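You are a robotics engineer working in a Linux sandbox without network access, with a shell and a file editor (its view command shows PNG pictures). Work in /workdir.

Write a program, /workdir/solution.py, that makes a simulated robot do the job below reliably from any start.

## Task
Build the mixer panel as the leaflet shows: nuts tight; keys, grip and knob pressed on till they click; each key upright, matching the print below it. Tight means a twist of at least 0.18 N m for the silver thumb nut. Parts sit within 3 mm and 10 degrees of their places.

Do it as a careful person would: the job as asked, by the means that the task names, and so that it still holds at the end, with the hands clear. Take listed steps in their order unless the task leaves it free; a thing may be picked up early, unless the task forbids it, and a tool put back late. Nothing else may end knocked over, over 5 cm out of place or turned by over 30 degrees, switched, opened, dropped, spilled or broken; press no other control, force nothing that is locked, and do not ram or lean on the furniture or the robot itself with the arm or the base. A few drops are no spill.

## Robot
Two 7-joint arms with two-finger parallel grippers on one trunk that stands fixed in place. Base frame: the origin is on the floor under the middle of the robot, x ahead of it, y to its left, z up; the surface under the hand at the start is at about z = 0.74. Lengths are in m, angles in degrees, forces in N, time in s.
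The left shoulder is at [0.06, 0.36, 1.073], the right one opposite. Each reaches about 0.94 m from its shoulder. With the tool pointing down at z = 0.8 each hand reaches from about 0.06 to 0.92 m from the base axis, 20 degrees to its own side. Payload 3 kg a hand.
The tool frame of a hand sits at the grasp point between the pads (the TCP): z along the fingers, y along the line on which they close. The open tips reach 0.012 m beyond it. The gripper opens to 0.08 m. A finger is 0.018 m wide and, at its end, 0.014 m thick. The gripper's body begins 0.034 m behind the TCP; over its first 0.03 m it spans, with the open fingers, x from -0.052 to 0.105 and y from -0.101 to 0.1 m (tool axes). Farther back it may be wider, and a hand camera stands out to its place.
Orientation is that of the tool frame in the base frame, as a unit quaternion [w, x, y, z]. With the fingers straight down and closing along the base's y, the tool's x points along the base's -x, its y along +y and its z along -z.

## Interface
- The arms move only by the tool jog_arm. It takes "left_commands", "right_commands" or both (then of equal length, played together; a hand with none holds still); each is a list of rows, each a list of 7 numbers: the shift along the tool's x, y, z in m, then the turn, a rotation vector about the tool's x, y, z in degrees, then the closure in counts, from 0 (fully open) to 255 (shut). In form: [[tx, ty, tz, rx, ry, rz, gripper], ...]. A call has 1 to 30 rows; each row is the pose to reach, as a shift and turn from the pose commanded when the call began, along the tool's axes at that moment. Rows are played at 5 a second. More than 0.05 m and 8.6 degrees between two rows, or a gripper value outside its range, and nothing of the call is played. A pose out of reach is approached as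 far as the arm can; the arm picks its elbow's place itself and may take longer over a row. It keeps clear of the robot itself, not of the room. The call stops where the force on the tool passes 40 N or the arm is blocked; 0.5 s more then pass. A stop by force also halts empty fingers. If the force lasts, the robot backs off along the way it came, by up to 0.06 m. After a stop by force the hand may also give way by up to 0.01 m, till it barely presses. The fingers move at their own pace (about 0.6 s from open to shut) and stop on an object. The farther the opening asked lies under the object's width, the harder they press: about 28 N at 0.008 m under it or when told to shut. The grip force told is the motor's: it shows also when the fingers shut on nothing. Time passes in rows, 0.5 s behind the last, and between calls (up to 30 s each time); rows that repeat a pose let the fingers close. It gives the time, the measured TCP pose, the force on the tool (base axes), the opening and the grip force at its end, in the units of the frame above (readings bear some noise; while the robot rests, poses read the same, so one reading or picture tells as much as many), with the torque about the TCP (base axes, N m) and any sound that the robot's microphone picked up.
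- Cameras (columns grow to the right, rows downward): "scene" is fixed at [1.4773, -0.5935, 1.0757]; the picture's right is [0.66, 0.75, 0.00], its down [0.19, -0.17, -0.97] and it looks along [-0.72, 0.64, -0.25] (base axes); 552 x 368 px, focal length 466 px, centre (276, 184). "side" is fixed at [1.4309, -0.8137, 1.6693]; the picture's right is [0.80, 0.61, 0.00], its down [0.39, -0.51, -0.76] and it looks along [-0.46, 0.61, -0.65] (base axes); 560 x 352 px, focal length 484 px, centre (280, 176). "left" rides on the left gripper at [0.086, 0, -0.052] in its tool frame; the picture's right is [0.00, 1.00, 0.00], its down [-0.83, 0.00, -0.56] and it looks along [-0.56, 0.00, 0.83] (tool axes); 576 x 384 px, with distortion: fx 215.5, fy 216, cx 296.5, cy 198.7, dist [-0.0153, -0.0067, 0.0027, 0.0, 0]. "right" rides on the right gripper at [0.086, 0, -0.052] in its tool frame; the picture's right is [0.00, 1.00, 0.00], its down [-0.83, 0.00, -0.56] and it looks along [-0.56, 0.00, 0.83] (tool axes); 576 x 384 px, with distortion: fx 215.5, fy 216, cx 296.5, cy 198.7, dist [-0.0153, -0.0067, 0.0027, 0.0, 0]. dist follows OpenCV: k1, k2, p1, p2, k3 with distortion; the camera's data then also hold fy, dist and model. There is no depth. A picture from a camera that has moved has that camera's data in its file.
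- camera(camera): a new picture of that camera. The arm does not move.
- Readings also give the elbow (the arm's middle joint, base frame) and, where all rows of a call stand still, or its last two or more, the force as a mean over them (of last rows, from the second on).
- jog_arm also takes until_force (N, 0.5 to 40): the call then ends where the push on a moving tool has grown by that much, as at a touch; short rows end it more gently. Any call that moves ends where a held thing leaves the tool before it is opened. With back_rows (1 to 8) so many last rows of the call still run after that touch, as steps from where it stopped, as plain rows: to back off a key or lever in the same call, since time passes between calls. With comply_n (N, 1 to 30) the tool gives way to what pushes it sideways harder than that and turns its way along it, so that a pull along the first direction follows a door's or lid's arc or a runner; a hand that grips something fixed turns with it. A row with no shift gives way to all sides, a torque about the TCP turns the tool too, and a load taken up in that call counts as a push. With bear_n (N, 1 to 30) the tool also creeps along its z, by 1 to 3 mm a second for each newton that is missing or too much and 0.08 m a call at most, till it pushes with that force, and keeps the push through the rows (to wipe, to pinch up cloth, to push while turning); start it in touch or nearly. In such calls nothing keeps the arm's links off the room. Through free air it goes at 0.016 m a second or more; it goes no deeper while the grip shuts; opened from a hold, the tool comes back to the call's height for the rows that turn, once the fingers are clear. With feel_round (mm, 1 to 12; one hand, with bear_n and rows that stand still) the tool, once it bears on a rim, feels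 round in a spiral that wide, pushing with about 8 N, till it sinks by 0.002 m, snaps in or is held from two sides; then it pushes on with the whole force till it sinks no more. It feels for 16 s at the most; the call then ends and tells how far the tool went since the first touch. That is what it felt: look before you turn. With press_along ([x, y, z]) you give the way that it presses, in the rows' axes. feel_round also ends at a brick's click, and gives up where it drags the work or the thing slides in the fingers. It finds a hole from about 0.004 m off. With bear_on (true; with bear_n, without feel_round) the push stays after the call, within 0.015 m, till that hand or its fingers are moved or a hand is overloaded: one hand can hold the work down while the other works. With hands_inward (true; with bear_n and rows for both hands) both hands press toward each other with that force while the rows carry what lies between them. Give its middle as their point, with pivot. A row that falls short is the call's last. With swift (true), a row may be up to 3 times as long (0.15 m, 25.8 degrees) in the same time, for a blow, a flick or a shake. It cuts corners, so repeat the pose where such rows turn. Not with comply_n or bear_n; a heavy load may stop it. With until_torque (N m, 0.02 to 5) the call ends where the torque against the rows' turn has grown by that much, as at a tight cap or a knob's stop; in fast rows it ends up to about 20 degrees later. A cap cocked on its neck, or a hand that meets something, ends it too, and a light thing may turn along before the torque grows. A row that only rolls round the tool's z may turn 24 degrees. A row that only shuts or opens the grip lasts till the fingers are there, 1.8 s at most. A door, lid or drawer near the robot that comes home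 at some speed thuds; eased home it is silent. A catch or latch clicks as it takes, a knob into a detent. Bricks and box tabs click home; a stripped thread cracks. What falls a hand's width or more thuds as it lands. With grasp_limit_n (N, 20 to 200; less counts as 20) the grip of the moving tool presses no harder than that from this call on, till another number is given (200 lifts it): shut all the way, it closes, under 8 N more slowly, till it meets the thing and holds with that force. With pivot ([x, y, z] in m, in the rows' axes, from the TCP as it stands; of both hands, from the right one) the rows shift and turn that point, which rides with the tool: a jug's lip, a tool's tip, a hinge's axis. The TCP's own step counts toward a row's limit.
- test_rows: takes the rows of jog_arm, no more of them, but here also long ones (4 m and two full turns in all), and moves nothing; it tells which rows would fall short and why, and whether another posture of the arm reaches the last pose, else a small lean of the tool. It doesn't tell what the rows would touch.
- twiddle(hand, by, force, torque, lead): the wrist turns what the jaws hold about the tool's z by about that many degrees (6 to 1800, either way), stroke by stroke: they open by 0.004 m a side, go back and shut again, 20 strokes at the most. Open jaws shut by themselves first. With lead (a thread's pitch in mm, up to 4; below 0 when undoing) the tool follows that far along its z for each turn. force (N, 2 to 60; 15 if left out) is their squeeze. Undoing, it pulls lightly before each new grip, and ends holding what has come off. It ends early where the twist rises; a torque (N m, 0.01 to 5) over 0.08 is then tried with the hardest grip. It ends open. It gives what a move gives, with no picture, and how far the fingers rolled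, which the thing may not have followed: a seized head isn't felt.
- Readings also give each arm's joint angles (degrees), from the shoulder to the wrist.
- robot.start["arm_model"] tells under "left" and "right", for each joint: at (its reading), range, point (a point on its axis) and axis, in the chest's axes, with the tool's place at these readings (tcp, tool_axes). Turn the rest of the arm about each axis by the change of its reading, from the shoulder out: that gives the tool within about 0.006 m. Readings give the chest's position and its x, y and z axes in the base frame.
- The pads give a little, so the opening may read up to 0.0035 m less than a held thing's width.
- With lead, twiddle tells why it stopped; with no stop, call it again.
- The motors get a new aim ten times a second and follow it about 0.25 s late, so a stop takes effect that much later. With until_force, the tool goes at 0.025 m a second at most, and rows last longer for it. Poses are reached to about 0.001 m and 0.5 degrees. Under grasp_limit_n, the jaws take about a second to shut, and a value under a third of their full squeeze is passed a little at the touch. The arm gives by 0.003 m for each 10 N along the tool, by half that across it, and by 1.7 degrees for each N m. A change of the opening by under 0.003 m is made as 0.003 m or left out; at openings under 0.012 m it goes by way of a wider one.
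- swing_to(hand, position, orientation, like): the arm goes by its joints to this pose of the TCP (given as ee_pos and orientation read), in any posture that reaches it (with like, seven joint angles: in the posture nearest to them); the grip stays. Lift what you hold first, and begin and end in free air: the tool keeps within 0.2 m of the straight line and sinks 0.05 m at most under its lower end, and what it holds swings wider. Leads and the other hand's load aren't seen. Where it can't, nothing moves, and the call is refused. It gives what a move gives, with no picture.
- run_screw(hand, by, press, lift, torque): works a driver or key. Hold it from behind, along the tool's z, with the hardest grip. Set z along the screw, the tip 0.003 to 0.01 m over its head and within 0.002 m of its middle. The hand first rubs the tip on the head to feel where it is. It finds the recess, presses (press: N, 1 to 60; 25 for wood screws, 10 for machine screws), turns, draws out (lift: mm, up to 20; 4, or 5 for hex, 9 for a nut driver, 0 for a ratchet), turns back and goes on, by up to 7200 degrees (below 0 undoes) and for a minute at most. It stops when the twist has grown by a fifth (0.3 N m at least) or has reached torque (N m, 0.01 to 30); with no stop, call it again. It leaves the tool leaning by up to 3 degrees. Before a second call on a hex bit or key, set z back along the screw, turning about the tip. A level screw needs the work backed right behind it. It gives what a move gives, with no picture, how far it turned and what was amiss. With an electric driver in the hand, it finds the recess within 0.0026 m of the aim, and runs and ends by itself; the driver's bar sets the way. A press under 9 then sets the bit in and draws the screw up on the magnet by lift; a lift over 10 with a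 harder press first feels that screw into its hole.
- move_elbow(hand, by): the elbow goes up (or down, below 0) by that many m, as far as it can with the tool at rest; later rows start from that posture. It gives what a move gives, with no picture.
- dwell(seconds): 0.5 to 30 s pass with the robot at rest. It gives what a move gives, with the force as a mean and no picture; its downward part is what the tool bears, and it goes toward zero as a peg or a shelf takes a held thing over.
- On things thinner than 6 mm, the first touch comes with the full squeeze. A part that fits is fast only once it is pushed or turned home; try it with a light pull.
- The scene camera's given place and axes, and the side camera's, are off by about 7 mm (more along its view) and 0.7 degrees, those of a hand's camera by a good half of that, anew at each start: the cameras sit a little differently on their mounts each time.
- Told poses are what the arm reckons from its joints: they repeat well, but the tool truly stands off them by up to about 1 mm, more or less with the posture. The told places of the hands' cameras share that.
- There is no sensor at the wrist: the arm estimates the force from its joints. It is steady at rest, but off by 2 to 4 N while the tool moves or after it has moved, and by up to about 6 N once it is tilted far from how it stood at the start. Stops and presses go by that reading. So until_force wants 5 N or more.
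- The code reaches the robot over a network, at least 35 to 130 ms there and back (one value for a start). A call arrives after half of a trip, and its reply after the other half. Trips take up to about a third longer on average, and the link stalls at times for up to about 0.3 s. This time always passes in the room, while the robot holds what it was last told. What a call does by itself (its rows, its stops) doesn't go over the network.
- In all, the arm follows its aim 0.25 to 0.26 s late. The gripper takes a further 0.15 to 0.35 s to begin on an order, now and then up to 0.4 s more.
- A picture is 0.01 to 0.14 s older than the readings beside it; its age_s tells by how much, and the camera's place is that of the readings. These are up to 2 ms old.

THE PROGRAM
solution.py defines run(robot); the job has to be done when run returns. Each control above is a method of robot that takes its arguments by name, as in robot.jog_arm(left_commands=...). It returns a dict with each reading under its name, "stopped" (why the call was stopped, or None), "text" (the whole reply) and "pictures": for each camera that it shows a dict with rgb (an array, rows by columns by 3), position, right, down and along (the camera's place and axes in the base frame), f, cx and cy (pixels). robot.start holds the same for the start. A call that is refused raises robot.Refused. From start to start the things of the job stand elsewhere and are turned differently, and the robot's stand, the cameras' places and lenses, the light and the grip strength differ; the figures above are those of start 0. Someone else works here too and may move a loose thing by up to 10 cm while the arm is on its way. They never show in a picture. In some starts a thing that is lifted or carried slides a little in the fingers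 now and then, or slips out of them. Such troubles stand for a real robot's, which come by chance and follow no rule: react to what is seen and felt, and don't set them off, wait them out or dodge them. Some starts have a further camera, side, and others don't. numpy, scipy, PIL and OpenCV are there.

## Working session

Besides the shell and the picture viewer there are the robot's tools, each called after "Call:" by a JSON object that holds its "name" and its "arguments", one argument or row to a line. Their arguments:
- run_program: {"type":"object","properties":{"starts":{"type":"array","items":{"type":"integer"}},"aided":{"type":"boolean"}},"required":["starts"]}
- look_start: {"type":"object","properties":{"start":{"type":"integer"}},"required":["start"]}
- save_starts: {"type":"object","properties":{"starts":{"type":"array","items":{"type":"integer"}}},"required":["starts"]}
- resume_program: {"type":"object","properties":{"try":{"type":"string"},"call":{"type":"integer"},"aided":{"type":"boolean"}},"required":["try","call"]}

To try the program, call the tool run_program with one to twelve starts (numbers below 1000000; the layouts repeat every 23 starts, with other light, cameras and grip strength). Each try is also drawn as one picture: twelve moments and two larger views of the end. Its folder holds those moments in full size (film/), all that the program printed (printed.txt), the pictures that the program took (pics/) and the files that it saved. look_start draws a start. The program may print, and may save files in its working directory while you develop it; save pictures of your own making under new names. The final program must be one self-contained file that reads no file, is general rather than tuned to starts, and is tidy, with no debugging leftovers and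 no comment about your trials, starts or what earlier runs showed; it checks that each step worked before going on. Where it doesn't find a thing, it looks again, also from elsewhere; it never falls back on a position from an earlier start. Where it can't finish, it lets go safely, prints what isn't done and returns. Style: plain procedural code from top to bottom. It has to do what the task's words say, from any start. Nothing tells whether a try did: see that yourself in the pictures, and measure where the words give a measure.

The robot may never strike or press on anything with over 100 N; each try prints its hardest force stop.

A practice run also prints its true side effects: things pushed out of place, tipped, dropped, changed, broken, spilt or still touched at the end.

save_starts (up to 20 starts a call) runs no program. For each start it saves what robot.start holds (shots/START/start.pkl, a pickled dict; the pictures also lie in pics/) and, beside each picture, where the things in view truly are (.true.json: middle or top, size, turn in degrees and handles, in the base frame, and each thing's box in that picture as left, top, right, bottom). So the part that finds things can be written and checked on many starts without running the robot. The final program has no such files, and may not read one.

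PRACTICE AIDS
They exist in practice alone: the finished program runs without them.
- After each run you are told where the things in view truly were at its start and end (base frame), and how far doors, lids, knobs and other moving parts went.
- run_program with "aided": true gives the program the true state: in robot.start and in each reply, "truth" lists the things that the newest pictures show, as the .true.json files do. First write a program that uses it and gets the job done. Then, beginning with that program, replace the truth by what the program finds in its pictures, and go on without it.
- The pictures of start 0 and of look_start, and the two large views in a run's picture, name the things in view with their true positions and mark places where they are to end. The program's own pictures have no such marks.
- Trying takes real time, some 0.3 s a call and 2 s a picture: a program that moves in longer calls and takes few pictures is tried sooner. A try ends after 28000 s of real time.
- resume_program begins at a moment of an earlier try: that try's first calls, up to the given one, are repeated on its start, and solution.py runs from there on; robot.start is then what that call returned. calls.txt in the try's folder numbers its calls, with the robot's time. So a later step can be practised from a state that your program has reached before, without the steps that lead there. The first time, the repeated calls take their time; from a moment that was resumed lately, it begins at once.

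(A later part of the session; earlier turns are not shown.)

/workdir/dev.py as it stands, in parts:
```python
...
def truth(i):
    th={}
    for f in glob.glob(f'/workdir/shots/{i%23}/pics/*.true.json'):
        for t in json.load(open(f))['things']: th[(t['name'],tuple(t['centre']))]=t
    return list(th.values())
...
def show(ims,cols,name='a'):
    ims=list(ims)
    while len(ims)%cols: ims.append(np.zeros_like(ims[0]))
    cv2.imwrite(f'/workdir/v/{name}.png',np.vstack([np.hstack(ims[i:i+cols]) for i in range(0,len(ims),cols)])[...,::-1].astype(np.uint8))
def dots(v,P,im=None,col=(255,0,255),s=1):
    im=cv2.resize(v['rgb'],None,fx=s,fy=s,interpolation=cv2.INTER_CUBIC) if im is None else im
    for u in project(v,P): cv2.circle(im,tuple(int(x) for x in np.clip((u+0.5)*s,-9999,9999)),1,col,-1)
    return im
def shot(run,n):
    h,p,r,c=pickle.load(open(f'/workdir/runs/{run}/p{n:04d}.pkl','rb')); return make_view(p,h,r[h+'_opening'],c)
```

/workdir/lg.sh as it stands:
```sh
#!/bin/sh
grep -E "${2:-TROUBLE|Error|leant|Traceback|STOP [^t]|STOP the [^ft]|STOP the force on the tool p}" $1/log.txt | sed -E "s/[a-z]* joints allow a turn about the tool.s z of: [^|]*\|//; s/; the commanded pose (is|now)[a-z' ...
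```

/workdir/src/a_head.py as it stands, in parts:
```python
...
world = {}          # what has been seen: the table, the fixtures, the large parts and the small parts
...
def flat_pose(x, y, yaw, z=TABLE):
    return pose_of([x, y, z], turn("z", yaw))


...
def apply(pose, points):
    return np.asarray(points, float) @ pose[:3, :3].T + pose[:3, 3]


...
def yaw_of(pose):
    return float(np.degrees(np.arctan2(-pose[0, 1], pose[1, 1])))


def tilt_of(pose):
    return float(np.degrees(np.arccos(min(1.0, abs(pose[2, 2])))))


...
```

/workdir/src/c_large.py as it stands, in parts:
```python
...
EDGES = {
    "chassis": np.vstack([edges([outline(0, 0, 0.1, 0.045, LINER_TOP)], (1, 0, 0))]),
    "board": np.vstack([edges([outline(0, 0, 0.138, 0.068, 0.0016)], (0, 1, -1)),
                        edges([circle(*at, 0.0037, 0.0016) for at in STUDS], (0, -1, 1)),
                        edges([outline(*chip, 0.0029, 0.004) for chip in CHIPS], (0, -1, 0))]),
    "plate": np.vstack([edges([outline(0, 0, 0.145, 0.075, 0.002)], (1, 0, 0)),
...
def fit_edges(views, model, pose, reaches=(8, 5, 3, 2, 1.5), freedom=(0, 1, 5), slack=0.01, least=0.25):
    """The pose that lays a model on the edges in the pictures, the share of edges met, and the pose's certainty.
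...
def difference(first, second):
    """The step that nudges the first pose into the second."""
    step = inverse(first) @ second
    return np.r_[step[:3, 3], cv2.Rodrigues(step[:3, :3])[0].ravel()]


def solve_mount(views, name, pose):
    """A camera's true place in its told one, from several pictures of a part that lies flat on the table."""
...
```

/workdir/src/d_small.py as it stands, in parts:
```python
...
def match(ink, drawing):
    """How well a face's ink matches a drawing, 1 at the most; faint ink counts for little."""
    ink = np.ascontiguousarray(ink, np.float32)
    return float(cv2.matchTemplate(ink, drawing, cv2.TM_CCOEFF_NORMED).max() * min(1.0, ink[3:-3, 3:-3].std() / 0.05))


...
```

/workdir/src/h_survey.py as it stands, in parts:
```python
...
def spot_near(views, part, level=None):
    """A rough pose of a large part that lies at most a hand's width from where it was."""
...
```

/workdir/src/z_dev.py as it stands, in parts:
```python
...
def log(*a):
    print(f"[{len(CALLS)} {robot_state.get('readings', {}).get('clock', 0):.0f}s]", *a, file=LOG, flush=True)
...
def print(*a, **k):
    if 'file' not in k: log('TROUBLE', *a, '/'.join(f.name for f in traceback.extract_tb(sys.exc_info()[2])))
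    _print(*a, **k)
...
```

```bash
cd /workdir && cat src/g_robot.py src/h_survey.py
```

```text
# ---------------------------------------------------------------- moving and looking

WIDE_OPEN = 0.08


def note(reply):
    robot_state["readings"].update({name: value for name, value in reply.items() if name != "pictures"})
    robot_state["reply"] = reply
    return reply


def reading(hand, name):
    return np.array(robot_state["readings"][f"{hand}_{name}"], float)


def tcp(hand):
    w, x, y, z = reading(hand, "orientation")
    return pose_of(reading(hand, "ee_pos"), Rotation.from_quat([x, y, z, w]).as_matrix())


def connect(robot):
    robot_state.clear()
    world.clear()
    world.update(parts=[], shunned=[])
    robot_state.update(robot=robot, readings={})
    note(robot.start)
    for hand in HANDS:
        robot_state[hand] = {"aim": tcp(hand), "jaws": WIDE_OPEN, "correction": None, "mounts": [], "load": None}


def play(hand, poses, jaws=None, **options):
    """Lead the tool through poses that lie a row apart. Gives the last reply."""
    arm = robot_state[hand]
    arm["jaws"] = arm["jaws"] if jaws is None else jaws
    closure = int(round(255 * (1 - np.clip(arm["jaws"] / WIDE_OPEN, 0, 1))))
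    for first in range(0, len(poses), 30):
        steps = [difference(arm["aim"], pose) for pose in poses[first:first + 30]]
        rows = [[*map(float, step[:3]), *map(float, np.degrees(step[3:])), closure] for step in steps]
        reply = note(robot_state["robot"].jog_arm(**{f"{hand}_commands": rows}, **options))
        arm["aim"] = poses[first:first + 30][-1]
        distance, angle = gap(arm["aim"], tcp(hand))
        if reply["stopped"] or "bear_n" in options or distance > 0.008 or angle > 4:
            arm["aim"] = tcp(hand)
            break
    return reply


def line(start, goal, step=0.02):
    """Poses along a short straight way."""
    distance, angle = gap(start, goal)
    count = int(max(distance / step, angle / 6)) + 1
    return [nudged(start, difference(start, goal) * k / count) for k in range(1, count + 1)]


def slide(hand, goal, step=0.02, jaws=None, **options):
    return play(hand, line(robot_state[hand]["aim"], goal, step) + [goal], jaws, **options)


def set_jaws(hand, opening):
    """Open or shut the jaws. Gives the opening that they reach."""
    play(hand, [robot_state[hand]["aim"]] * 3, opening)
    return float(reading(hand, "opening"))


def settle(hand, goal):
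    """Take out what the tool stands off a pose that it was sent to."""
    arm = robot_state[hand]
    for _ in range(2):
        distance, angle = gap(tcp(hand), goal)
        if distance < 0.0005 and angle < 0.4 or distance > 0.01:
            break
        slide(hand, arm["aim"] @ inverse(tcp(hand)) @ goal)
    arm["aim"] = goal


def raise_elbow(hand):
    """Bring the elbow back up where it has drifted far to the side, or at all where the arm is close to a fixture."""
    arm, robot = posture(hand, tcp(hand)), robot_state["robot"]
    if arm is None:
        return
    room = least_distance(arm["limbs"] - 0.03 * UP, boxes_of(fixture_rows()), arm["radius"])
    try:
        if np.linalg.norm(arm["elbow"] - reading(hand, "elbow")) > 0.07:
            note(robot.move_elbow(hand=hand, by=float(max(0.01, arm["elbow"][2] - reading(hand, "elbow")[2]))))
        if room < 0.03 and np.linalg.norm(arm["elbow"] - reading(hand, "elbow")) > max(0.008, room):
            joints, (x, y, z, w) = reading(hand, "joint angles"), Rotation.from_matrix(robot_state[hand]["aim"][:3, :3]).as_quat()
            note(robot.swing_to(hand=hand, position=robot_state[hand]["aim"][:3, 3].tolist(), orientation=np.array([w, x, y, z]).tolist(),
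                                like=np.array([arm["turn"], joints[1], 0, joints[3], *arm["wrist"]]).tolist()))
    except robot.Refused:
        pass


def unwind(hand, angle):
    """Roll the tool till the wrist's last joint is back at this angle."""
    start, swing = robot_state[hand]["aim"], SIDE[hand] * (angle - reading(hand, "joint angles")[6])
    count = int(abs(swing) / 8) + 1
    if posture(hand, start) is None or abs(swing) > 150:
        play(hand, [start @ pose_of(np.zeros(3), turn("z", -swing * min(1, k / count))) for k in range(1, count + 2)])


def resting_pose(hand):
    return tool_pose([0.5, 0.5 * SIDE[hand], 1.1], 15 * SIDE[hand])


def shun(hand, tool):
    """Note a pose that did not work, so that the next try at this step goes another way."""
    world["shunned"].append((hand, tool))


def is_shunned(hand, tool):
    return any(hand == which and np.linalg.norm((tool - pose)[:2, 3]) < 0.012 and abs((tool - pose)[2, 3]) < 0.04
               and gap(tool, pose)[1] < 25 for which, pose in world["shunned"])


def travel(hand, goal, jaws=None, make_room=True):
    """Bring the tool to a pose by a clear way; the other arm steps aside first."""
    other = HANDS[1 - HANDS.index(hand)]
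    if make_room and gap(robot_state[other]["aim"], resting_pose(other))[0] > 0.02:
        travel(other, resting_pose(other), make_room=False)
    arm = robot_state[hand]
    for _ in range(3):
        opening = max(float(reading(hand, "opening")), arm["jaws"] if jaws is None else jaws)
        poses = route(hand, arm["aim"], goal, opening, obstacles(), arm["load"])
        if poses is None:
            shun(hand, goal)
            raise NoWay(f"the {hand} hand finds no clear way")
        reply = play(hand, poses or [goal], jaws)
        if reply["stopped"] and (arm["load"] is not None or "force" in reply["stopped"]):
            if "force" in reply["stopped"]:
                shun(hand, goal)
            raise Trouble(f"the {hand} hand was stopped on its way: {reply['stopped']}")
        if gap(tcp(hand), goal)[0] < 0.008 and gap(tcp(hand), goal)[1] < 4:
            raise_elbow(hand)
            return
        raise_elbow(hand)
    shun(hand, goal)
    raise Trouble(f"the {hand} hand does not get to its place")


def look(hand):
    """A view of this hand's camera."""
    arm = robot_state[hand]
    picture = robot_state["robot"].camera(camera=hand)["pictures"][hand]
    arm["mounts"].append(difference(NOMINAL_MOUNT, inverse(tcp(hand)) @ told_camera(picture)))
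    arm["view"] = view_of(hand, picture, float(reading(hand, "opening")))
    return arm["view"]


def view_of(hand, picture, opening=WIDE_OPEN):
    arm = robot_state[hand]
    return make_view(picture, hand, opening, arm["correction"], nudged(NOMINAL_MOUNT, np.median(arm["mounts"], 0)))


def look_from(hand, pose, jaws=WIDE_OPEN):
    travel(hand, pose, jaws)
    return look(hand)


def in_picture(hand, tool, points):
    """The share of points that the camera would see above the fingers."""
    camera = tool @ NOMINAL_MOUNT
    column, row = project(robot_state[hand]["view"], points, camera).T
    ahead = (points - camera[:3, 3]) @ camera[:3, 2] > 0.02
    return float(np.mean(ahead & (column > 15) & (column < 560) & (row > 10) & (row < 250)))


def vantage_points(hand, target, distances):
    """Tool poses from which the camera sees a place, each with the slant of that sight and the arm's strain."""
    boxes, poses = obstacles(), []
    for yaw, ahead, pitch, distance in itertools.product(range(0, 360, 20), (6, 22, 38), (-18, 0, 18, 35), distances):
        ray = np.sin(np.radians(ahead - pitch)) * heading(yaw) - np.cos(np.radians(ahead - pitch)) * UP
        tool = tool_pose(np.zeros(3), yaw, pitch)
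        tool[:3, 3] = target - distance * ray - tool[:3, :3] @ CAMERA_PLACE
        if clearance(hand, tool, WIDE_OPEN, boxes) > 0.012 and not is_shunned(hand, tool):
            poses.append((tool, abs(ahead - pitch), posture(hand, tool)["strain"] + abs(pitch) / 60))
    return poses


def effort(hand, tool, start=None):
    """How far the hand has to go and turn."""
    start = robot_state[hand]["aim"] if start is None else start
    return gap(start, tool)[0] / 0.2 + abs(unwound(hand, tool) - unwound(hand, start)) / 45 \
        + np.linalg.norm(start[:3, 2] - tool[:3, 2])


# ---------------------------------------------------------------- finding things

def part_named(name):
    return next((part for part in world["parts"] if part["name"] == name), None)


def small_parts():
    return [part for part in world["parts"] if part["kind"] in PIECES]


def place_of(part):
    return middle_of(part["kind"], part["pose"]) if part["kind"] in PIECES else part["pose"][:3, 3]


def covered_boxes():
    """The boxes in whose pictures no loose small part is to be looked for."""
    rows = fixture_rows()
    for part in world["parts"]:
        if part["kind"] in BLOCKS:
            top = WALL_TOP if part["kind"] == "chassis" else 0.003
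            rows += part_rows(part) + [box_row(part["pose"], (0, 0, *HALF_SIZE[part["kind"]], top), 0)]
        elif part["fitted"]:
            rows += part_rows(part)
    return boxes_of(rows)


def panel():
    return part_named("chassis")["pose"]


def seat(x, y, z):
    return panel() @ pose_of([x, y, z])


def nut_on(stud):
    return next((part for part in small_parts() if part["fitted"] and part["kind"] == "nut"
                 and np.linalg.norm(apply(inverse(panel()), place_of(part))[:2] - stud) < 0.01), None)


def top_layer():
    return next(part for part in map(part_named, reversed(BLOCKS)) if part and (part["fitted"] or part["kind"] == "chassis"))


def flats_left():
    return [part for part in map(part_named, HANDLES) if part and not part["fitted"]]


def lies_on_panel(part):
    points = apply(inverse(panel()) @ part["pose"], outline(0, 0, *HALF_SIZE[part["kind"]], 0, 0.02)[:, :3])
    return within(*points.T[:2], (0, 0, *HALF_SIZE["chassis"]), -0.015).any() or gap(part["pose"], panel())[0] < 0.06


def move_panel(pose):
    """Enter the chassis' pose; what is fitted moves with it."""
    change = flat_pose(*pose[:2, 3], yaw_of(pose)) @ inverse(panel())
    for part in world["parts"]:
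        if part["fitted"] or part["kind"] == "chassis":
            part["pose"] = change @ part["pose"]


def overview():
    """Views of the whole table from high above."""
    views, near = [], min(HANDS, key=lambda hand: gap(robot_state[hand]["aim"], resting_pose(hand))[0] < 0.02)
    for hand in sorted(HANDS, key=lambda hand: hand != near):
        for x, y, pitch in ((0.74, 0.22, 3), (0.52, 0.33, 25)):
            travel(hand, tool_pose([x, y * SIDE[hand], 1.12], 0, pitch), WIDE_OPEN, make_room="inland" in world)
            views.append(look(hand))
    return views


def map_room(views):
    shares = colour_map(views)
    table = spot_table(shares)
    world.update(inland=ndimage.distance_transform_edt(table) * CELL, fixtures=spot_fixtures(views, shares, table), margins={})


def list_large(views):
    """Enter the panel and the large parts that are not yet on it. Gives the names of those not found."""
    missing = []
    for name in reversed(BLOCKS):
        part = part_named(name)
        of_panel = part is not None and (part["fitted"] or name == "chassis")
        if of_panel and (part is not top_layer() or any(map(lies_on_panel, flats_left()))):
            continue
        level = part["pose"][2, 3] if of_panel else TABLE
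        pose, score = best_match(colour_map(views, level), lambda x, y: pattern(name, x, y), 0.19, world["inland"] > 0.02, z=level)
        if of_panel and gap(pose, part["pose"])[1] > 90:
            pose = pose @ flat_pose(0, 0, 180, 0)
        if score < 0.42:
            missing.append(name)
        elif part is None:
            world["parts"].append({"name": name, "kind": name, "pose": pose, "exact": False, "fitted": False})
        elif gap(pose, part["pose"])[0] > 0.012 or gap(pose, part["pose"])[1] > 6:
            move_panel(pose) if of_panel else part.update(pose=pose)
            part["exact"] = False
    return missing


def loose_parts():
    return [part for part in small_parts() if not part["fitted"]]


def strike_off(parts):
    world["parts"] = [part for part in world["parts"] if not any(part is other for other in parts)]


def list_small(views, anew=True):
    """Enter the loose small parts in these views; what is known of one that has not moved is kept."""
    unseen = loose_parts()
    for kind, place in spot_small(views, covered_boxes()):
        same = [part for part in loose_parts() if np.linalg.norm(place_of(part)[:2] - place[:2]) < 0.012
                and (part["kind"] == kind or part["exact"] and part["kind"] in LOOKALIKES.get(kind, ()))]
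        known = max(same, key=lambda part: part["exact"], default=None)
        unseen = [part for part in unseen if part is not known]
        if not same:
            world["parts"].append({"name": None, "kind": kind, "pose": resting(kind, *place[:2], 0), "exact": False,
                                   "fitted": False})
    strike_off(unseen if anew else [])


def closer_looks(place):
    """Views from lower down that cover the table piece by piece, beginning near a place."""
    spots = np.stack([MAP_X, MAP_Y, np.full_like(MAP_X, TABLE)], -1)[10::36, 4::48].reshape(-1, 3)
    for spot in sorted(spots[cell_values(world["inland"], spots) > 0], key=lambda spot: np.linalg.norm(spot - place)):
        choices = [(slant / 15 + strain + effort(hand, tool) / 2, hand, tool)
                   for hand in HANDS for tool, slant, strain in vantage_points(hand, spot, (0.28,))]
        if choices and distances(spot[None], boxes_of(fixture_rows())).min(initial=1) > -0.04:
            yield look_from(*min(choices, key=lambda choice: choice[0])[1:])


def search():
    """Look over the table and list all parts anew."""
    views = overview()
    map_room(views)
    missing = list_large(views)
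    for view in closer_looks(np.array([0.8, 0.0, TABLE])) if missing else ():
        views.append(view)
        missing = list_large(views)
        if not missing:
            break
    if missing:
        raise Trouble(f"not found: {', '.join(missing)}")
    list_small(views)
    world["outdated"] = False


def spot_near(views, part, level=None):
    """A rough pose of a large part that lies at most a hand's width from where it was."""
    near = np.hypot(MAP_X - part["pose"][0, 3], MAP_Y - part["pose"][1, 3]) < 0.13
    yaws = np.arange(-87, 88, 3) + yaw_of(part["pose"])
    yaws = yaws if part["fitted"] or part["kind"] == "chassis" else np.r_[yaws, yaws + 180]
    level = part["pose"][2, 3] if level is None else level
    return best_match(colour_map(views, level), lambda x, y: pattern(part["kind"], x, y), 0.19, near, yaws, level)[0]


def calibrate(hand):
    """Find how this hand's camera truly sits, from views all round the nearest flat part."""
    for part in sorted(map(part_named, ("plate", "board")), key=lambda p: np.linalg.norm(place_of(p) - shoulder_of(hand))):
        points = apply(part["pose"], EDGES[part["kind"]][::5, :3])
        choices = [(tool, strain + 6 * (1 - in_picture(hand, tool, points)))
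                   for tool, _, strain in vantage_points(hand, place_of(part), (0.17, 0.24))
                   if in_picture(hand, tool, points) > 0.55]
        chosen = []
        while choices and len(chosen) < 6:
            chosen.append(max(choices, key=lambda c: min([100] + [gap(c[0], tool)[1] + 150 * gap(c[0], tool)[0]
                                                                 for tool in chosen]) - 8 * c[1])[0])
        views = []
        for tool in sorted(chosen, key=lambda tool: posture(hand, tool)["roll"]):
            views.append(look_from(hand, tool))
            if len(views) == 1:
                part["pose"] = spot_near(views, part)
        robot_state[hand]["correction"] = solve_mount(views, part["kind"], part["pose"])
        if robot_state[hand]["correction"] is not None:
            views = [view_of(hand, view["picture"]) for view in views]
            part["pose"] = fit_edges(views, EDGES[part["kind"]], part["pose"])[0]
            return
        if views and gap(spot_near(views[-1:], part), part["pose"])[0] > 0.015:
            raise Moved(f"the {part['name']} is not where it was")
    raise Trouble(f"the {hand} hand's camera could not be calibrated")


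def survey():
    """Map the room, calibrate both cameras and list the parts."""
    if not world["parts"]:
        for hand in HANDS:
            slide(hand, raised(tcp(hand), max(0.0, 1.12 - tcp(hand)[2, 3])), jaws=WIDE_OPEN)
        search()
    for hand in HANDS[::-1]:
        if robot_state[hand]["correction"] is None:
            calibrate(hand)
    search()
```

```bash
cd /workdir && cat src/i_inspect.py dev.py src/z_dev.py
```

```text
# ---------------------------------------------------------------- looking at one part

def place_in(view, part):
    """Where the patch lies that may be this small part."""
    allowed = (view["free"] > 0) & ~hidden_by(view, covered_boxes(), 0)
    places = [place for place, _, _ in patches(view, part["kind"], allowed)
              if np.linalg.norm((place - place_of(part))[:2]) < 0.025]
    return min(places or [place_of(part)], key=lambda place: np.linalg.norm(place - place_of(part)))


def measure_small(view, part):
    """Enter the exact pose of a small part of which it is known how it lies."""
    kind, known, place = part["kind"], part["pose"], place_in(view, part)
    if is_lying(known):
        pose, overlap = fit_outline(view, kind, resting(kind, *place[:2], axis_yaw(known), roll_of(known)))
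        sound = gap(pose, known)[1] < 25
    else:
        pose, overlap = fit_resting(view, kind, place, roll_of(known))
        sound = face_evidence(view, kind, pose) > -0.1
        if kind in KEYS and is_upright(pose):
            part["name"], pose, legible = read_legend(view, kind, pose)
            sound = legible > 0.55
    part["exact"] = bool(sound and overlap > 0.75)
    if not part["exact"]:
        raise Moved(f"a {kind} part is not where it was")
    part["pose"] = pose


def measure_large(view, part):
    """Enter the exact pose of a large part. The board or the plate may have fallen and lie askew."""
    model = EDGES[part["kind"]]
    guesses = [spot_near([view], part), part["pose"]]
    fits = [fit_edges([view], model, flat_pose(*guess[:2, 3], yaw_of(guess)), (12, 8, 5, 3, 2, 1.5)) for guess in guesses]
    pose = fits[int(fits[1][1] > fits[0][1] + 0.1)][0]
    afloat, share, _ = fit_edges([view], model, pose, (3, 2, 1.5), (0, 1, 2, 5))
    if abs(afloat[2, 3] - pose[2, 3]) > 0.003:
        share = 0.0
    if share < 0.7 and part["kind"] != "chassis":
        guesses = [part["pose"]] + [nudged(rough, np.r_[0, 0, 0, lean, 0])
                                    for rough in (spot_near([view], part, TABLE + height) for height in (0.012, 0.03, 0.045))
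                                    for lean in ((0, 0), (0.2, 0), (-0.2, 0), (0, 0.12), (0, -0.12))]
        askew, met, _ = max((fit_edges([view], model, guess, (20, 14, 10, 7, 5, 3, 2, 1.5), range(6)) for guess in guesses),
                            key=lambda fit: fit[1])
        if met > share + 0.1 and is_askew(askew):
            pose, share = askew, met
    if share < 0.55:
        part["exact"] = False
        raise Moved(f"the {part['name']} is not where it was")
    part.update(pose=pose, exact=True)


def is_askew(pose):
    return pose[2, 3] > TABLE + 0.003 or tilt_of(pose) > 1.5


def measure_panel(view):
    """Enter where the panel stands, by the edges of its top layer."""
    layer = top_layer()
    if layer["kind"] == "chassis":
        return measure_large(view, layer)
    standing = np.array([row for part in world["parts"] if part["fitted"] for row in part_rows(part)])
    hidden = hidden_by(view, standing, 2, layer["pose"][2, 3] + 0.004)
    if robot_state[view["hand"]]["load"] is not None:
        hidden |= silhouette(view, apply(view["tool"], robot_state[view["hand"]]["load"]), 6)
    open_view = {**view, "free": view["free"] * ~hidden}
    for guess, least, reach in ((lambda: layer["pose"], 0.0, 0.003), (lambda: layer["pose"], 0.15, 0.03),
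                                (lambda: spot_near([view], layer), 0.15, 0.2)):
        pose, share, _ = fit_edges([open_view], EDGES[layer["kind"]], guess(), (10, 6, 3, 2, 1.5), (0, 1, 2, 5), 0.002, least)
        if share > 0.5 and abs(pose[2, 3] - layer["pose"][2, 3]) < 0.003 and gap(pose, layer["pose"])[0] < reach:
            return move_panel(pose)
    raise Moved("the panel is not where it was")


def best_vantage(part, hands=HANDS, near=None):
    """A hand and a tool pose for a close look at a part, best near a given pose of the tool."""
    small = part["kind"] in PIECES
    points = apply(part["pose"], np.vstack(PIECES[part["kind"]]) if small else EDGES[part["kind"]][::4, :3])
    for distances in ((0.125,), (0.17, 0.22)) if small else ((0.15, 0.21), (0.28,)):
        choices = [(slant / 15 + strain + 8 * (1 - in_picture(hand, tool, points))
                    + (effort(hand, tool) if near is None else 2 * effort(hand, tool, near)), hand, tool)
                   for hand in hands for tool, slant, strain in vantage_points(hand, place_of(part), distances)]
        if choices:
            return min(choices, key=lambda choice: choice[0])[1:]
    raise NoWay(f"no hand gets a look at the {part['name'] or part['kind']}")


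def inspect(part, hands=HANDS, near=None):
    (measure_small if part["kind"] in PIECES else measure_large)(look_from(*best_vantage(part, hands, near)), part)


def inspect_panel(hands=HANDS, near=None):
    """Measure the panel, and keep its picture to tell later whether something has fallen on it."""
    hand, tool = best_vantage(top_layer(), hands, near)
    view = look_from(hand, tool)
    measure_panel(view)
    world["panel picture"] = {"view": view, "tool": tool, "panel": panel(), "fitted": fitted_count()}


def fitted_count():
    return sum(part["fitted"] + part.get("tight", 0) for part in world["parts"])


def panel_picture():
    """The last picture of the panel, if the panel is still as it shows."""
    kept = world.get("panel picture")
    return kept if kept and kept["fitted"] == fitted_count() and gap(kept["panel"], panel())[0] < 0.003 else None


def side_look(kind, pose, views):
    """A slanted view of a small part from a new side, of an end face if it is lying; None if there is none."""
    place, choices = middle_of(kind, pose), []
    known = np.array([unit(view["camera"][:3, 3] - place) for view in views])
    for hand in HANDS:
        for tool, _, strain in vantage_points(hand, place, (0.125,)):
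            sight = unit((tool @ NOMINAL_MOUNT)[:3, 3] - place)
            facing = min(0.8, abs(sight[:2] @ unit(pose[:2, 2]))) if is_lying(pose) else min(0.6, np.hypot(*sight[:2]))
            if np.linalg.norm(known - sight, axis=1).min() > 0.4 and facing > 0.4:
                choices.append((strain + effort(hand, tool) / 2 - 20 * facing, hand, tool))
    return look_from(*min(choices, key=lambda choice: choice[0])[1:]) if choices else None


def examine(part):
    """Find what a small part is and how it lies: from above and, while that is in doubt, from the side."""
    views = [look_from(*best_vantage(part))]
    place = place_in(views[0], part)
    guesses = [[0.06 * is_upright(pose), kind, pose] for kind in LOOKALIKES.get(part["kind"], (part["kind"],))
               for pose in ways_to_lie(views[0], kind, place)]
    while guesses and views[-1] is not None:
        for guess in guesses:
            guess[0] += 2 * fit_outline(views[-1], *guess[1:], free=False)[1] + face_evidence(views[-1], *guess[1:])
        guesses.sort(key=lambda guess: -guess[0])
        if len(views) == 5 or len(guesses) == 1 or guesses[0][0] - guesses[1][0] > 0.24:
            break
        views.append(side_look(*guesses[0][1:], views))
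    if not guesses:
        raise Moved(f"a {part['kind']} part is not where it was")
    _, kind, pose = guesses[0]
    part.update(kind=kind, name=kind, pose=pose)
    measure_small(views[0], part)
    strike_off([other for other in loose_parts() if other is not part and np.linalg.norm(place_of(other) - place_of(part)) < 0.013])


def confirm(part):
    """Look at a small part from close by, unless that is done. One that isn't there is struck off the list."""
    if not any(part is other for other in world["parts"]):
        return False
    try:
        if not part["exact"]:
            examine(part)
    except Moved:
        strike_off([part])
    return part["exact"]


def find_front(chassis):
    """Turn the chassis' frame so that the orange stripe is on its front wall."""
    along = np.linspace(-0.12, 0.12, 25)
    walls = [apply(chassis["pose"], np.c_[along, np.full(25, 0.075 * side), np.full(25, 0.006)]) for side in (-1, 1)]
    choices = []
    for hand, (number, wall) in itertools.product(HANDS, enumerate(walls)):
        outward = chassis["pose"][:3, 1] * (2 * number - 1)
        for target in (wall[5], wall[19]):
            for tool, _, strain in vantage_points(hand, target, (0.17, 0.26)):
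                facing = unit((tool @ NOMINAL_MOUNT)[:3, 3] - target) @ outward
                if facing > 0.3:
                    choices.append((strain + effort(hand, tool) - 5 * min(facing, 0.6) - 4 * in_picture(hand, tool, wall),
                                    hand, number, tool))
    bare = [0, 0]
    while choices:
        _, hand, number, tool = min(choices, key=lambda choice: choice[0])
        view = look_from(hand, tool)
        strip = np.stack([walls[number] + [0, 0, z] for z in np.arange(-0.008, 0.018, 0.001)])
        tint = lookup(view["tint"], project(view, strip))
        in_sight = lookup(view["free"], project(view, strip)).min(0) > 0.99
        orange = ((tint[..., 0] > 0.9) & (tint[..., 1] < 0.7 * tint[..., 0])).any(0)[in_sight]
        dark = (np.median(tint[10:20, :, 2], 0) < -0.2)[in_sight]
        bare[number] += in_sight.sum() > 10 and dark.mean() > 0.7 and orange.mean() < 0.2
        if in_sight.sum() > 6 and orange.mean() > 0.6:
            front = number
        elif bare[number] >= 2 or bare[number] and all(choice[2] == number for choice in choices):
            front = 1 - number
        else:
            others = [choice for choice in choices if choice[2] != number]
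            choices = others + [(cost + 3, *rest) for cost, *rest in choices if rest[1] == number and gap(rest[2], tool)[1] > 30]
            continue
        chassis["pose"] = chassis["pose"] @ flat_pose(0, 0, 180 * front, 0)
        world["front known"] = True
        return
    raise Trouble("the chassis' front can't be told")
import pickle,json,glob,os,time
for _f in sorted(glob.glob('/workdir/src/[a-y]_*.py')): exec(compile(open(_f).read(),_f,'exec'))
STARTS=(1,2,3,5,8,12,14,16,20,23)
def truth(i):
    th={}
    for f in glob.glob(f'/workdir/shots/{i%23}/pics/*.true.json'):
        for t in json.load(open(f))['things']: th[(t['name'],tuple(t['centre']))]=t
    return list(th.values())
def survey_views(i):
    world.clear(); world.update(parts=[],shunned=[])
    return [make_view(p,h,0.08,None) for h,r,p in pickle.load(open(f'/workdir/runs/008_start{i}/survey.pkl','rb'))]
def show(ims,cols,name='a'):
    ims=list(ims)
    while len(ims)%cols: ims.append(np.zeros_like(ims[0]))
    cv2.imwrite(f'/workdir/v/{name}.png',np.vstack([np.hstack(ims[i:i+cols]) for i in range(0,len(ims),cols)])[...,::-1].astype(np.uint8))
def dots(v,P,im=None,col=(255,0,255),s=1):
    im=cv2.resize(v['rgb'],None,fx=s,fy=s,interpolation=cv2.INTER_CUBIC) if im is None else im
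    for u in project(v,P): cv2.circle(im,tuple(int(x) for x in np.clip((u+0.5)*s,-9999,9999)),1,col,-1)
    return im
def shot(run,n):
    h,p,r,c=pickle.load(open(f'/workdir/runs/{run}/p{n:04d}.pkl','rb')); return make_view(p,h,r[h+'_opening'],c)


import pickle, time, traceback, sys
LOG = open('log.txt', 'w')
def log(*a):
    print(f"[{len(CALLS)} {robot_state.get('readings', {}).get('clock', 0):.0f}s]", *a, file=LOG, flush=True)
CALLS = []
def mm(v): return np.round(np.asarray(v) * 1000, 1).tolist()
def brief(p): return f"{mm(p[:3, 3])} y{yaw_of(p):.1f} t{tilt_of(p):.1f}"
class Spy:
    def __init__(self, robot): self.r = robot; self.start = robot.start; self.Refused = robot.Refused
    def __getattr__(self, name):
        def call(**k):
            r = getattr(self.r, name)(**k); CALLS.append(name)
            h = k.get('hand') or k.get('camera') or ('left' if 'left_commands' in k else 'right')
            st = [f.name for f in traceback.extract_stack()[-7:-1]]
            o = {a: b for a, b in k.items() if 'commands' not in a and a not in ('hand', 'camera')}
            if name == 'camera':
                arm = robot_state.get(h, {})
                pickle.dump((h, r['pictures'][h], dict(robot_state['readings'], text=''), arm.get('correction')), open(f'p{len(CALLS):04d}.pkl', 'wb'))
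                log('camera', h, '/'.join(st[-4:]))
            elif h + '_ee_pos' in r:
                log(name, h, len(k.get(h + '_commands', [])), '/'.join(st[-4:-1]), o or '', mm(r[h + '_ee_pos']), 'F', r[h + '_wrist_force'], 'o', r[h + '_opening'], r[h + '_grip_force'], 'STOP ' + r['stopped'] if r['stopped'] else '',
                    {a: b for a, b in r.items() if not a.startswith(('left', 'right', 'chest')) and a not in ('text', 'pictures', 'truth', 'clock', 'stopped')} or '')
                if 'leant' in r['text']: log('LEANT', r[h + '_joint angles'], r[h + '_elbow'], r[h + '_orientation'])
                if o or name != 'jog_arm' or r['stopped']: print('      ', ' | '.join(l for l in r['text'].splitlines() if not l.startswith(('left_', 'right_', 'chest', 'clock'))), file=LOG, flush=True)
            else: log(name, r.get('text'))
            return r
        return call
def checkpoint(name):
    pickle.dump((world, {k: v for k, v in robot_state.items() if k != 'robot'}, len(CALLS)), open(f'cp_{name}.pkl', 'wb'))
def restore(robot, path):
    w, s, n = pickle.load(open(path, 'rb')); world.clear(); world.update(w); robot_state.clear(); robot_state.update(s); robot_state['robot'] = robot; world.setdefault('shunned', []); CALLS[:] = [''] * n; note(robot.start)
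def dump():
    for p in world['parts']: log('  ', p['kind'], p['name'], mm(place_of(p)), round(yaw_of(p['pose']), 1), p.get('exact'), p['fitted'])
def traced(name, show=lambda *a, **k: ''):
    f = globals()[name]
    def g(*a, **k):
        t0 = time.time(); r = f(*a, **k)
        log('>>', name, show(r, *a), f'{time.time() - t0:.1f}s'); return r
    g.__name__ = name; globals()[name] = g
traced('plan_strokes', lambda r, *a: [(int(m), len(p) - 1, brief(p[-1])) for m, s, p in r])
traced('measure_large', lambda r, v, p: (p['name'], brief(p['pose'])))
traced('measure_small', lambda r, v, p: (p['name'], brief(p['pose'])))
traced('measure_panel', lambda r, v: brief(panel()))
traced('measure_in_hand', lambda r, v, p: mm(p['in_hand'][:3, 3]))
traced('lower', lambda r, *a: mm(r))
traced('take', lambda r, p, plan: (p['name'], plan['hand'], round(tilt_of(p['pose'] @ plan['hold'])), round(plan['cost'], 1), mm(difference(inverse(plan['hold']), p['in_hand']))))
traced('put_down', lambda r, p, t: (p['name'], brief(p['pose'])))
traced('search', lambda r: ' '.join(sorted(p['kind'] for p in loose_parts())))
traced('examine', lambda r, p: (p['name'], roll_of(p['pose']), brief(p['pose'])))
traced('stud_grip', lambda r, *a: r and (r[0], round(yaw_of(r[1][0])), round(tilt_of(r[1][0])), r[3]))
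traced('stray_on_panel', lambda r, k: r is not None and brief(r))
_attempt, _print = attempt, print
def print(*a, **k):
    if 'file' not in k: log('TROUBLE', *a, '/'.join(f.name for f in traceback.extract_tb(sys.exc_info()[2])))
    _print(*a, **k)
STEP = [0]
def attempt(step, *a):
    STEP[0] += 1
    if STEP[0] <= world.get('step', 0): return
    _attempt(step, *a); world['step'] = STEP[0]; log('DONE', step.__name__, a); checkpoint(str(STEP[0]))
    if STEP[0] == 20: inspect_panel(); cv2.imwrite('final.png', world['panel picture']['view']['rgb'][..., ::-1].astype(np.uint8))
_run, _connect = run, connect
RESUME = None
def connect(robot):
    st = robot.start
    if not RESUME or st.get('clock') == 0: return _connect(robot)
    def miss(path):
        s = pickle.load(open('/workdir/runs/' + path + '.pkl', 'rb'))[1]
        if 'clock' in st: return abs(st['clock'] - s['readings']['clock']) + np.abs(np.subtract(st['left_ee_pos'], s['readings']['left_ee_pos'])).sum()
        return min(np.abs(np.subtract(p['position'], s[h]['view']['picture']['position'])).sum() for h, p in st['pictures'].items())
    path = min(RESUME, key=miss); restore(robot, '/workdir/runs/' + path + '.pkl'); log('RESUMED', path, miss(path))
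def run(robot):
    try: _run(Spy(robot))
    except Exception: log(traceback.format_exc()); _print(traceback.format_exc()[-300:])
    checkpoint('end'); _print('steps', world.get('step'), 'calls', len(CALLS))
```

```bash
cd /workdir && ./lg.sh runs/024_start30 '' 170 | sed -n 1,200p | grep -v jog_arm | head -40; echo; ./lg.sh runs/024_start35 '' 170 | grep -v jog_arm | head -40; cat > t30.py <<'E'
from dev import *
world.update(parts=[],shunned=[])
ims=[]
for n in (47,58,67,79):
    v=shot('024_start30',n); print(n,v['hand'],v['calibrated'], np.round(difference(v['told'],v['camera'])*1000,1))
    P=flat_pose(0.669,0.006,84)
    pose,share,_=fit_edges([v],EDGES['chassis'],P,(12,8,5,3,2,1.5))
    af,s2,_=fit_edges([v],EDGES['chassis'],pose,(3,2,1.5),(0,1,2,5))
    print(np.round(pose[:3,3],4),yaw_of(pose),share,np.round(af[:3,3],4),s2)
    ims.append(dots(v,apply(pose,EDGES['chassis'][:,:3])))
show(ims,2)
E
python3 t30.py
```

```text
[47 96s] TROUBLE the chassis is not where it was place_chassis/inspect_panel/measure_panel/measure_large
[67 148s] TROUBLE the chassis is not where it was fit_flat/inspect_panel/measure_panel/measure_large
[79 177s] TROUBLE the chassis is not where it was fit_flat/inspect_panel/measure_panel/measure_large
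[91 205s] TROUBLE the chassis is not where it was fit_flat/inspect_panel/measure_panel/measure_large
[103 233s] TROUBLE the chassis is not where it was fit_flat/inspect_panel/measure_panel/measure_large
[115 261s] TROUBLE the chassis is not where it was fit_flat/inspect_panel/measure_panel/measure_large
[115 261s] TROUBLE giving up. Not done: fitting the board, fitting the plate, tightening nut 1, tightening nut 2, tightening nut 3, tightening nut 4, pressing on a red pa

[38 76s] TROUBLE the plate is not where it was survey/calibrate
[61 128s] TROUBLE the plate is not where it was survey/calibrate
[83 179s] TROUBLE the plate is not where it was survey/calibrate
[106 230s] TROUBLE the plate is not where it was survey/calibrate
[128 280s] TROUBLE the plate is not where it was survey/calibrate
[128 280s] TROUBLE giving up. Not done: calibrating the cameras, placing the chassis, fitting the board, fitting the plate, tightening nut 1, tightening nut 2, tightening
47 right True [-0.3  3.  -6.7 -1.2 -3.8 -4.8]
[0.6676 0.0078 0.74  ] 83.90868901418787 0.5042735042735043 [0.6678 0.006  0.7436] 1.0
58 left True [ 3.9  5.8  3.7 -3.6  1.3 -5.7]
[0.6683 0.006  0.74  ] 83.80465429479207 0.9603960396039604 [0.6683 0.006  0.7396] 1.0
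67 right True [-0.3  3.  -6.7 -1.2 -3.8 -4.8]
[0.6684 0.0034 0.74  ] 83.88238348905129 0.5042735042735043 [0.6683 0.0057 0.7432] 0.8803418803418803
79 right True [-0.3  3.  -6.7 -1.2 -3.8 -4.8]
[0.6689 0.0032 0.74  ] 83.86042767503285 0.5042735042735043 [0.6688 0.0059 0.7437] 0.9401709401709402
```

View /workdir/v/a.png

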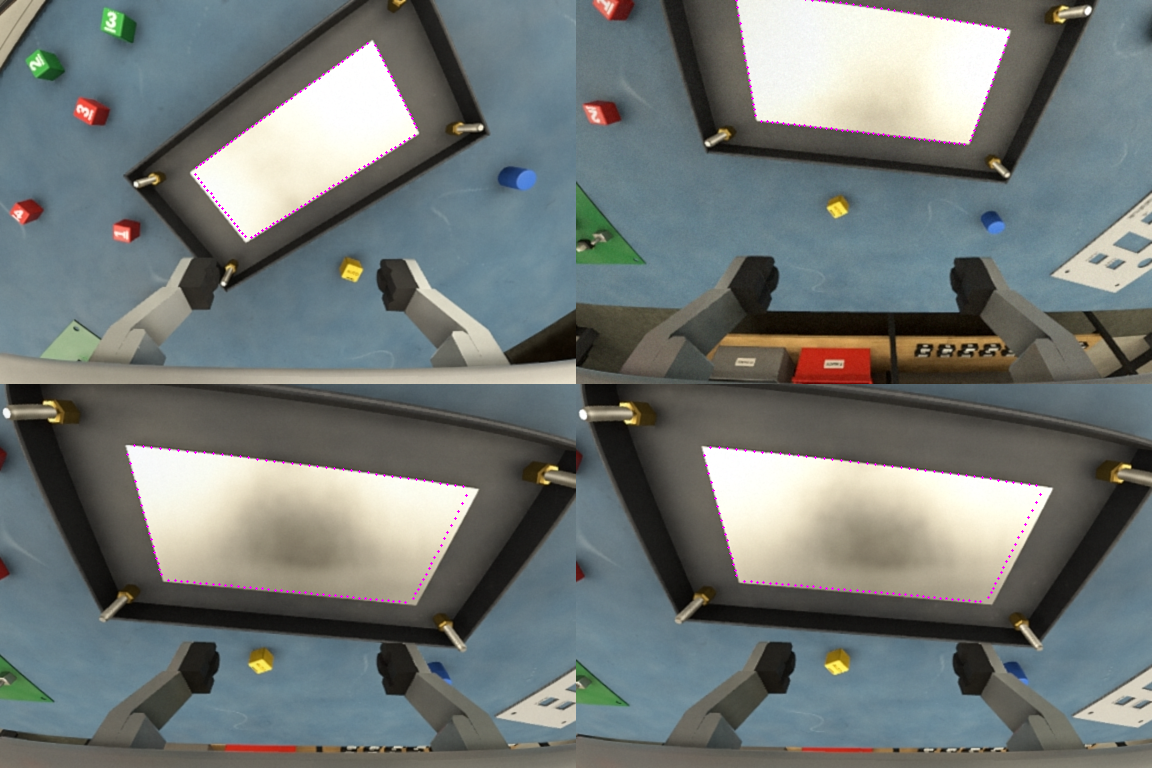

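```bash
cd /workdir && grep -n "camera" runs/024_start30/log.txt | head -24; cat > t31.py <<'E'
from dev import *
import re,sys
def calviews(run):
    out={}
    for l in open(f'runs/{run}/log.txt'):
        m=re.match(r'\[(\d+) .*camera (\w+) .*calibrate',l)
        if m: out.setdefault(m.group(2),[]).append(int(m.group(1)))
    return out
if __name__=='__main__':
    run,hand=sys.argv[1:3]; i=int(run.split('start')[1])
    world.update(parts=[],shunned=[])
    ns=calviews(run)[hand][:6]; vs=[shot(run,n) for n in ns]
    t=[t for t in truth(i) if sys.argv[3] in t['name']][0]; print(t)
    kind='plate' if 'plate' in t['name'] else 'board'
    part={'kind':kind,'fitted':False,'pose':flat_pose(*t['centre'][:2],t.get('yaw',t.get('turn',0)))}
    P=spot_near(vs[:1],part); print(P[:3,3],yaw_of(P)); ims=[]
    for v in vs:
        pose,share,_=fit_edges([v],EDGES[kind],P,(10,8,5,3,2,1.5),range(6)); print(np.round(pose[:3,3],4),round(yaw_of(pose),1),round(tilt_of(pose),1),round(share,2))
        ims.append(dots(v,apply(pose,EDGES[kind][:,:3]),dots(v,apply(P,EDGES[kind][:,:3]),col=(0,255,255))))
    print(solve_mount(vs,kind,P)); show(ims,2,sys.argv[4])
E
python3 t31.py 024_start30 right plate a; python3 t31.py 024_start35 left plate b
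```

```text
4:[4 6s] camera left g/search/overview/look
6:[6 9s] camera left g/search/overview/look
8:[8 11s] camera right g/search/overview/look
10:[10 13s] camera right g/search/overview/look
14:[13 27s] camera right survey/calibrate/look_from/look
16:[15 32s] camera right survey/calibrate/look_from/look
18:[17 34s] camera right survey/calibrate/look_from/look
20:[19 39s] camera right survey/calibrate/look_from/look
22:[21 41s] camera right survey/calibrate/look_from/look
24:[23 44s] camera right survey/calibrate/look_from/look
27:[26 55s] camera left survey/calibrate/look_from/look
29:[28 58s] camera left survey/calibrate/look_from/look
31:[30 61s] camera left survey/calibrate/look_from/look
33:[32 64s] camera left survey/calibrate/look_from/look
35:[34 68s] camera left survey/calibrate/look_from/look
37:[36 71s] camera left survey/calibrate/look_from/look
39:[38 75s] camera left g/search/overview/look
41:[40 78s] camera left g/search/overview/look
44:[43 83s] camera right g/search/overview/look
46:[45 85s] camera right g/search/overview/look
50:[47 96s] camera right place_chassis/inspect_panel/look_from/look
53:[49 101s] camera right g/search/overview/look
55:[51 103s] camera right g/search/overview/look
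58:[54 109s] camera left g/search/overview/look
{'name': 'face plate', 'centre': [0.823, 0.406, 0.752], 'size': [0.29, 0.15, 0.025], 'yaw': -19.0, 'tilt': 0, 'foot_top_z': [0.74, 0.765], 'box': [342, 168, 498, 289]}
[0.755 0.355 0.74 ] -139.0
[0.755 0.355 0.74 ] -139.0 0.0 0.01
[0.7199 0.2403 0.7501] -124.1 11.1 0.18
[0.755 0.355 0.74 ] -139.0 0.0 0.01
[0.755 0.355 0.74 ] -139.0 0.0 0.01
[0.755 0.355 0.74 ] -139.0 0.0 0.01
[0.755 0.355 0.74 ] -139.0 0.0 0.01
None
{'name': 'face plate', 'centre': [0.917, 0.419, 0.752], 'size': [0.29, 0.15, 0.025], 'yaw': -101.0, 'tilt': 0, 'foot_top_z': [0.74, 0.765], 'box': [308, 211, 448, 272]}
[0.925 0.43  0.74 ] -101.0
[0.9233 0.4294 0.7401] -100.8 0.5 1.0
[0.9148 0.4296 0.7394] -105.1 3.8 0.18
[0.9144 0.4301 0.7416] -100.8 0.2 1.0
[0.93  0.427 0.726] -103.5 5.9 0.14
[0.9252 0.4428 0.7321] -100.9 3.0 0.3
[0.9312 0.4329 0.7424] -100.7 0.8 0.13
None
```

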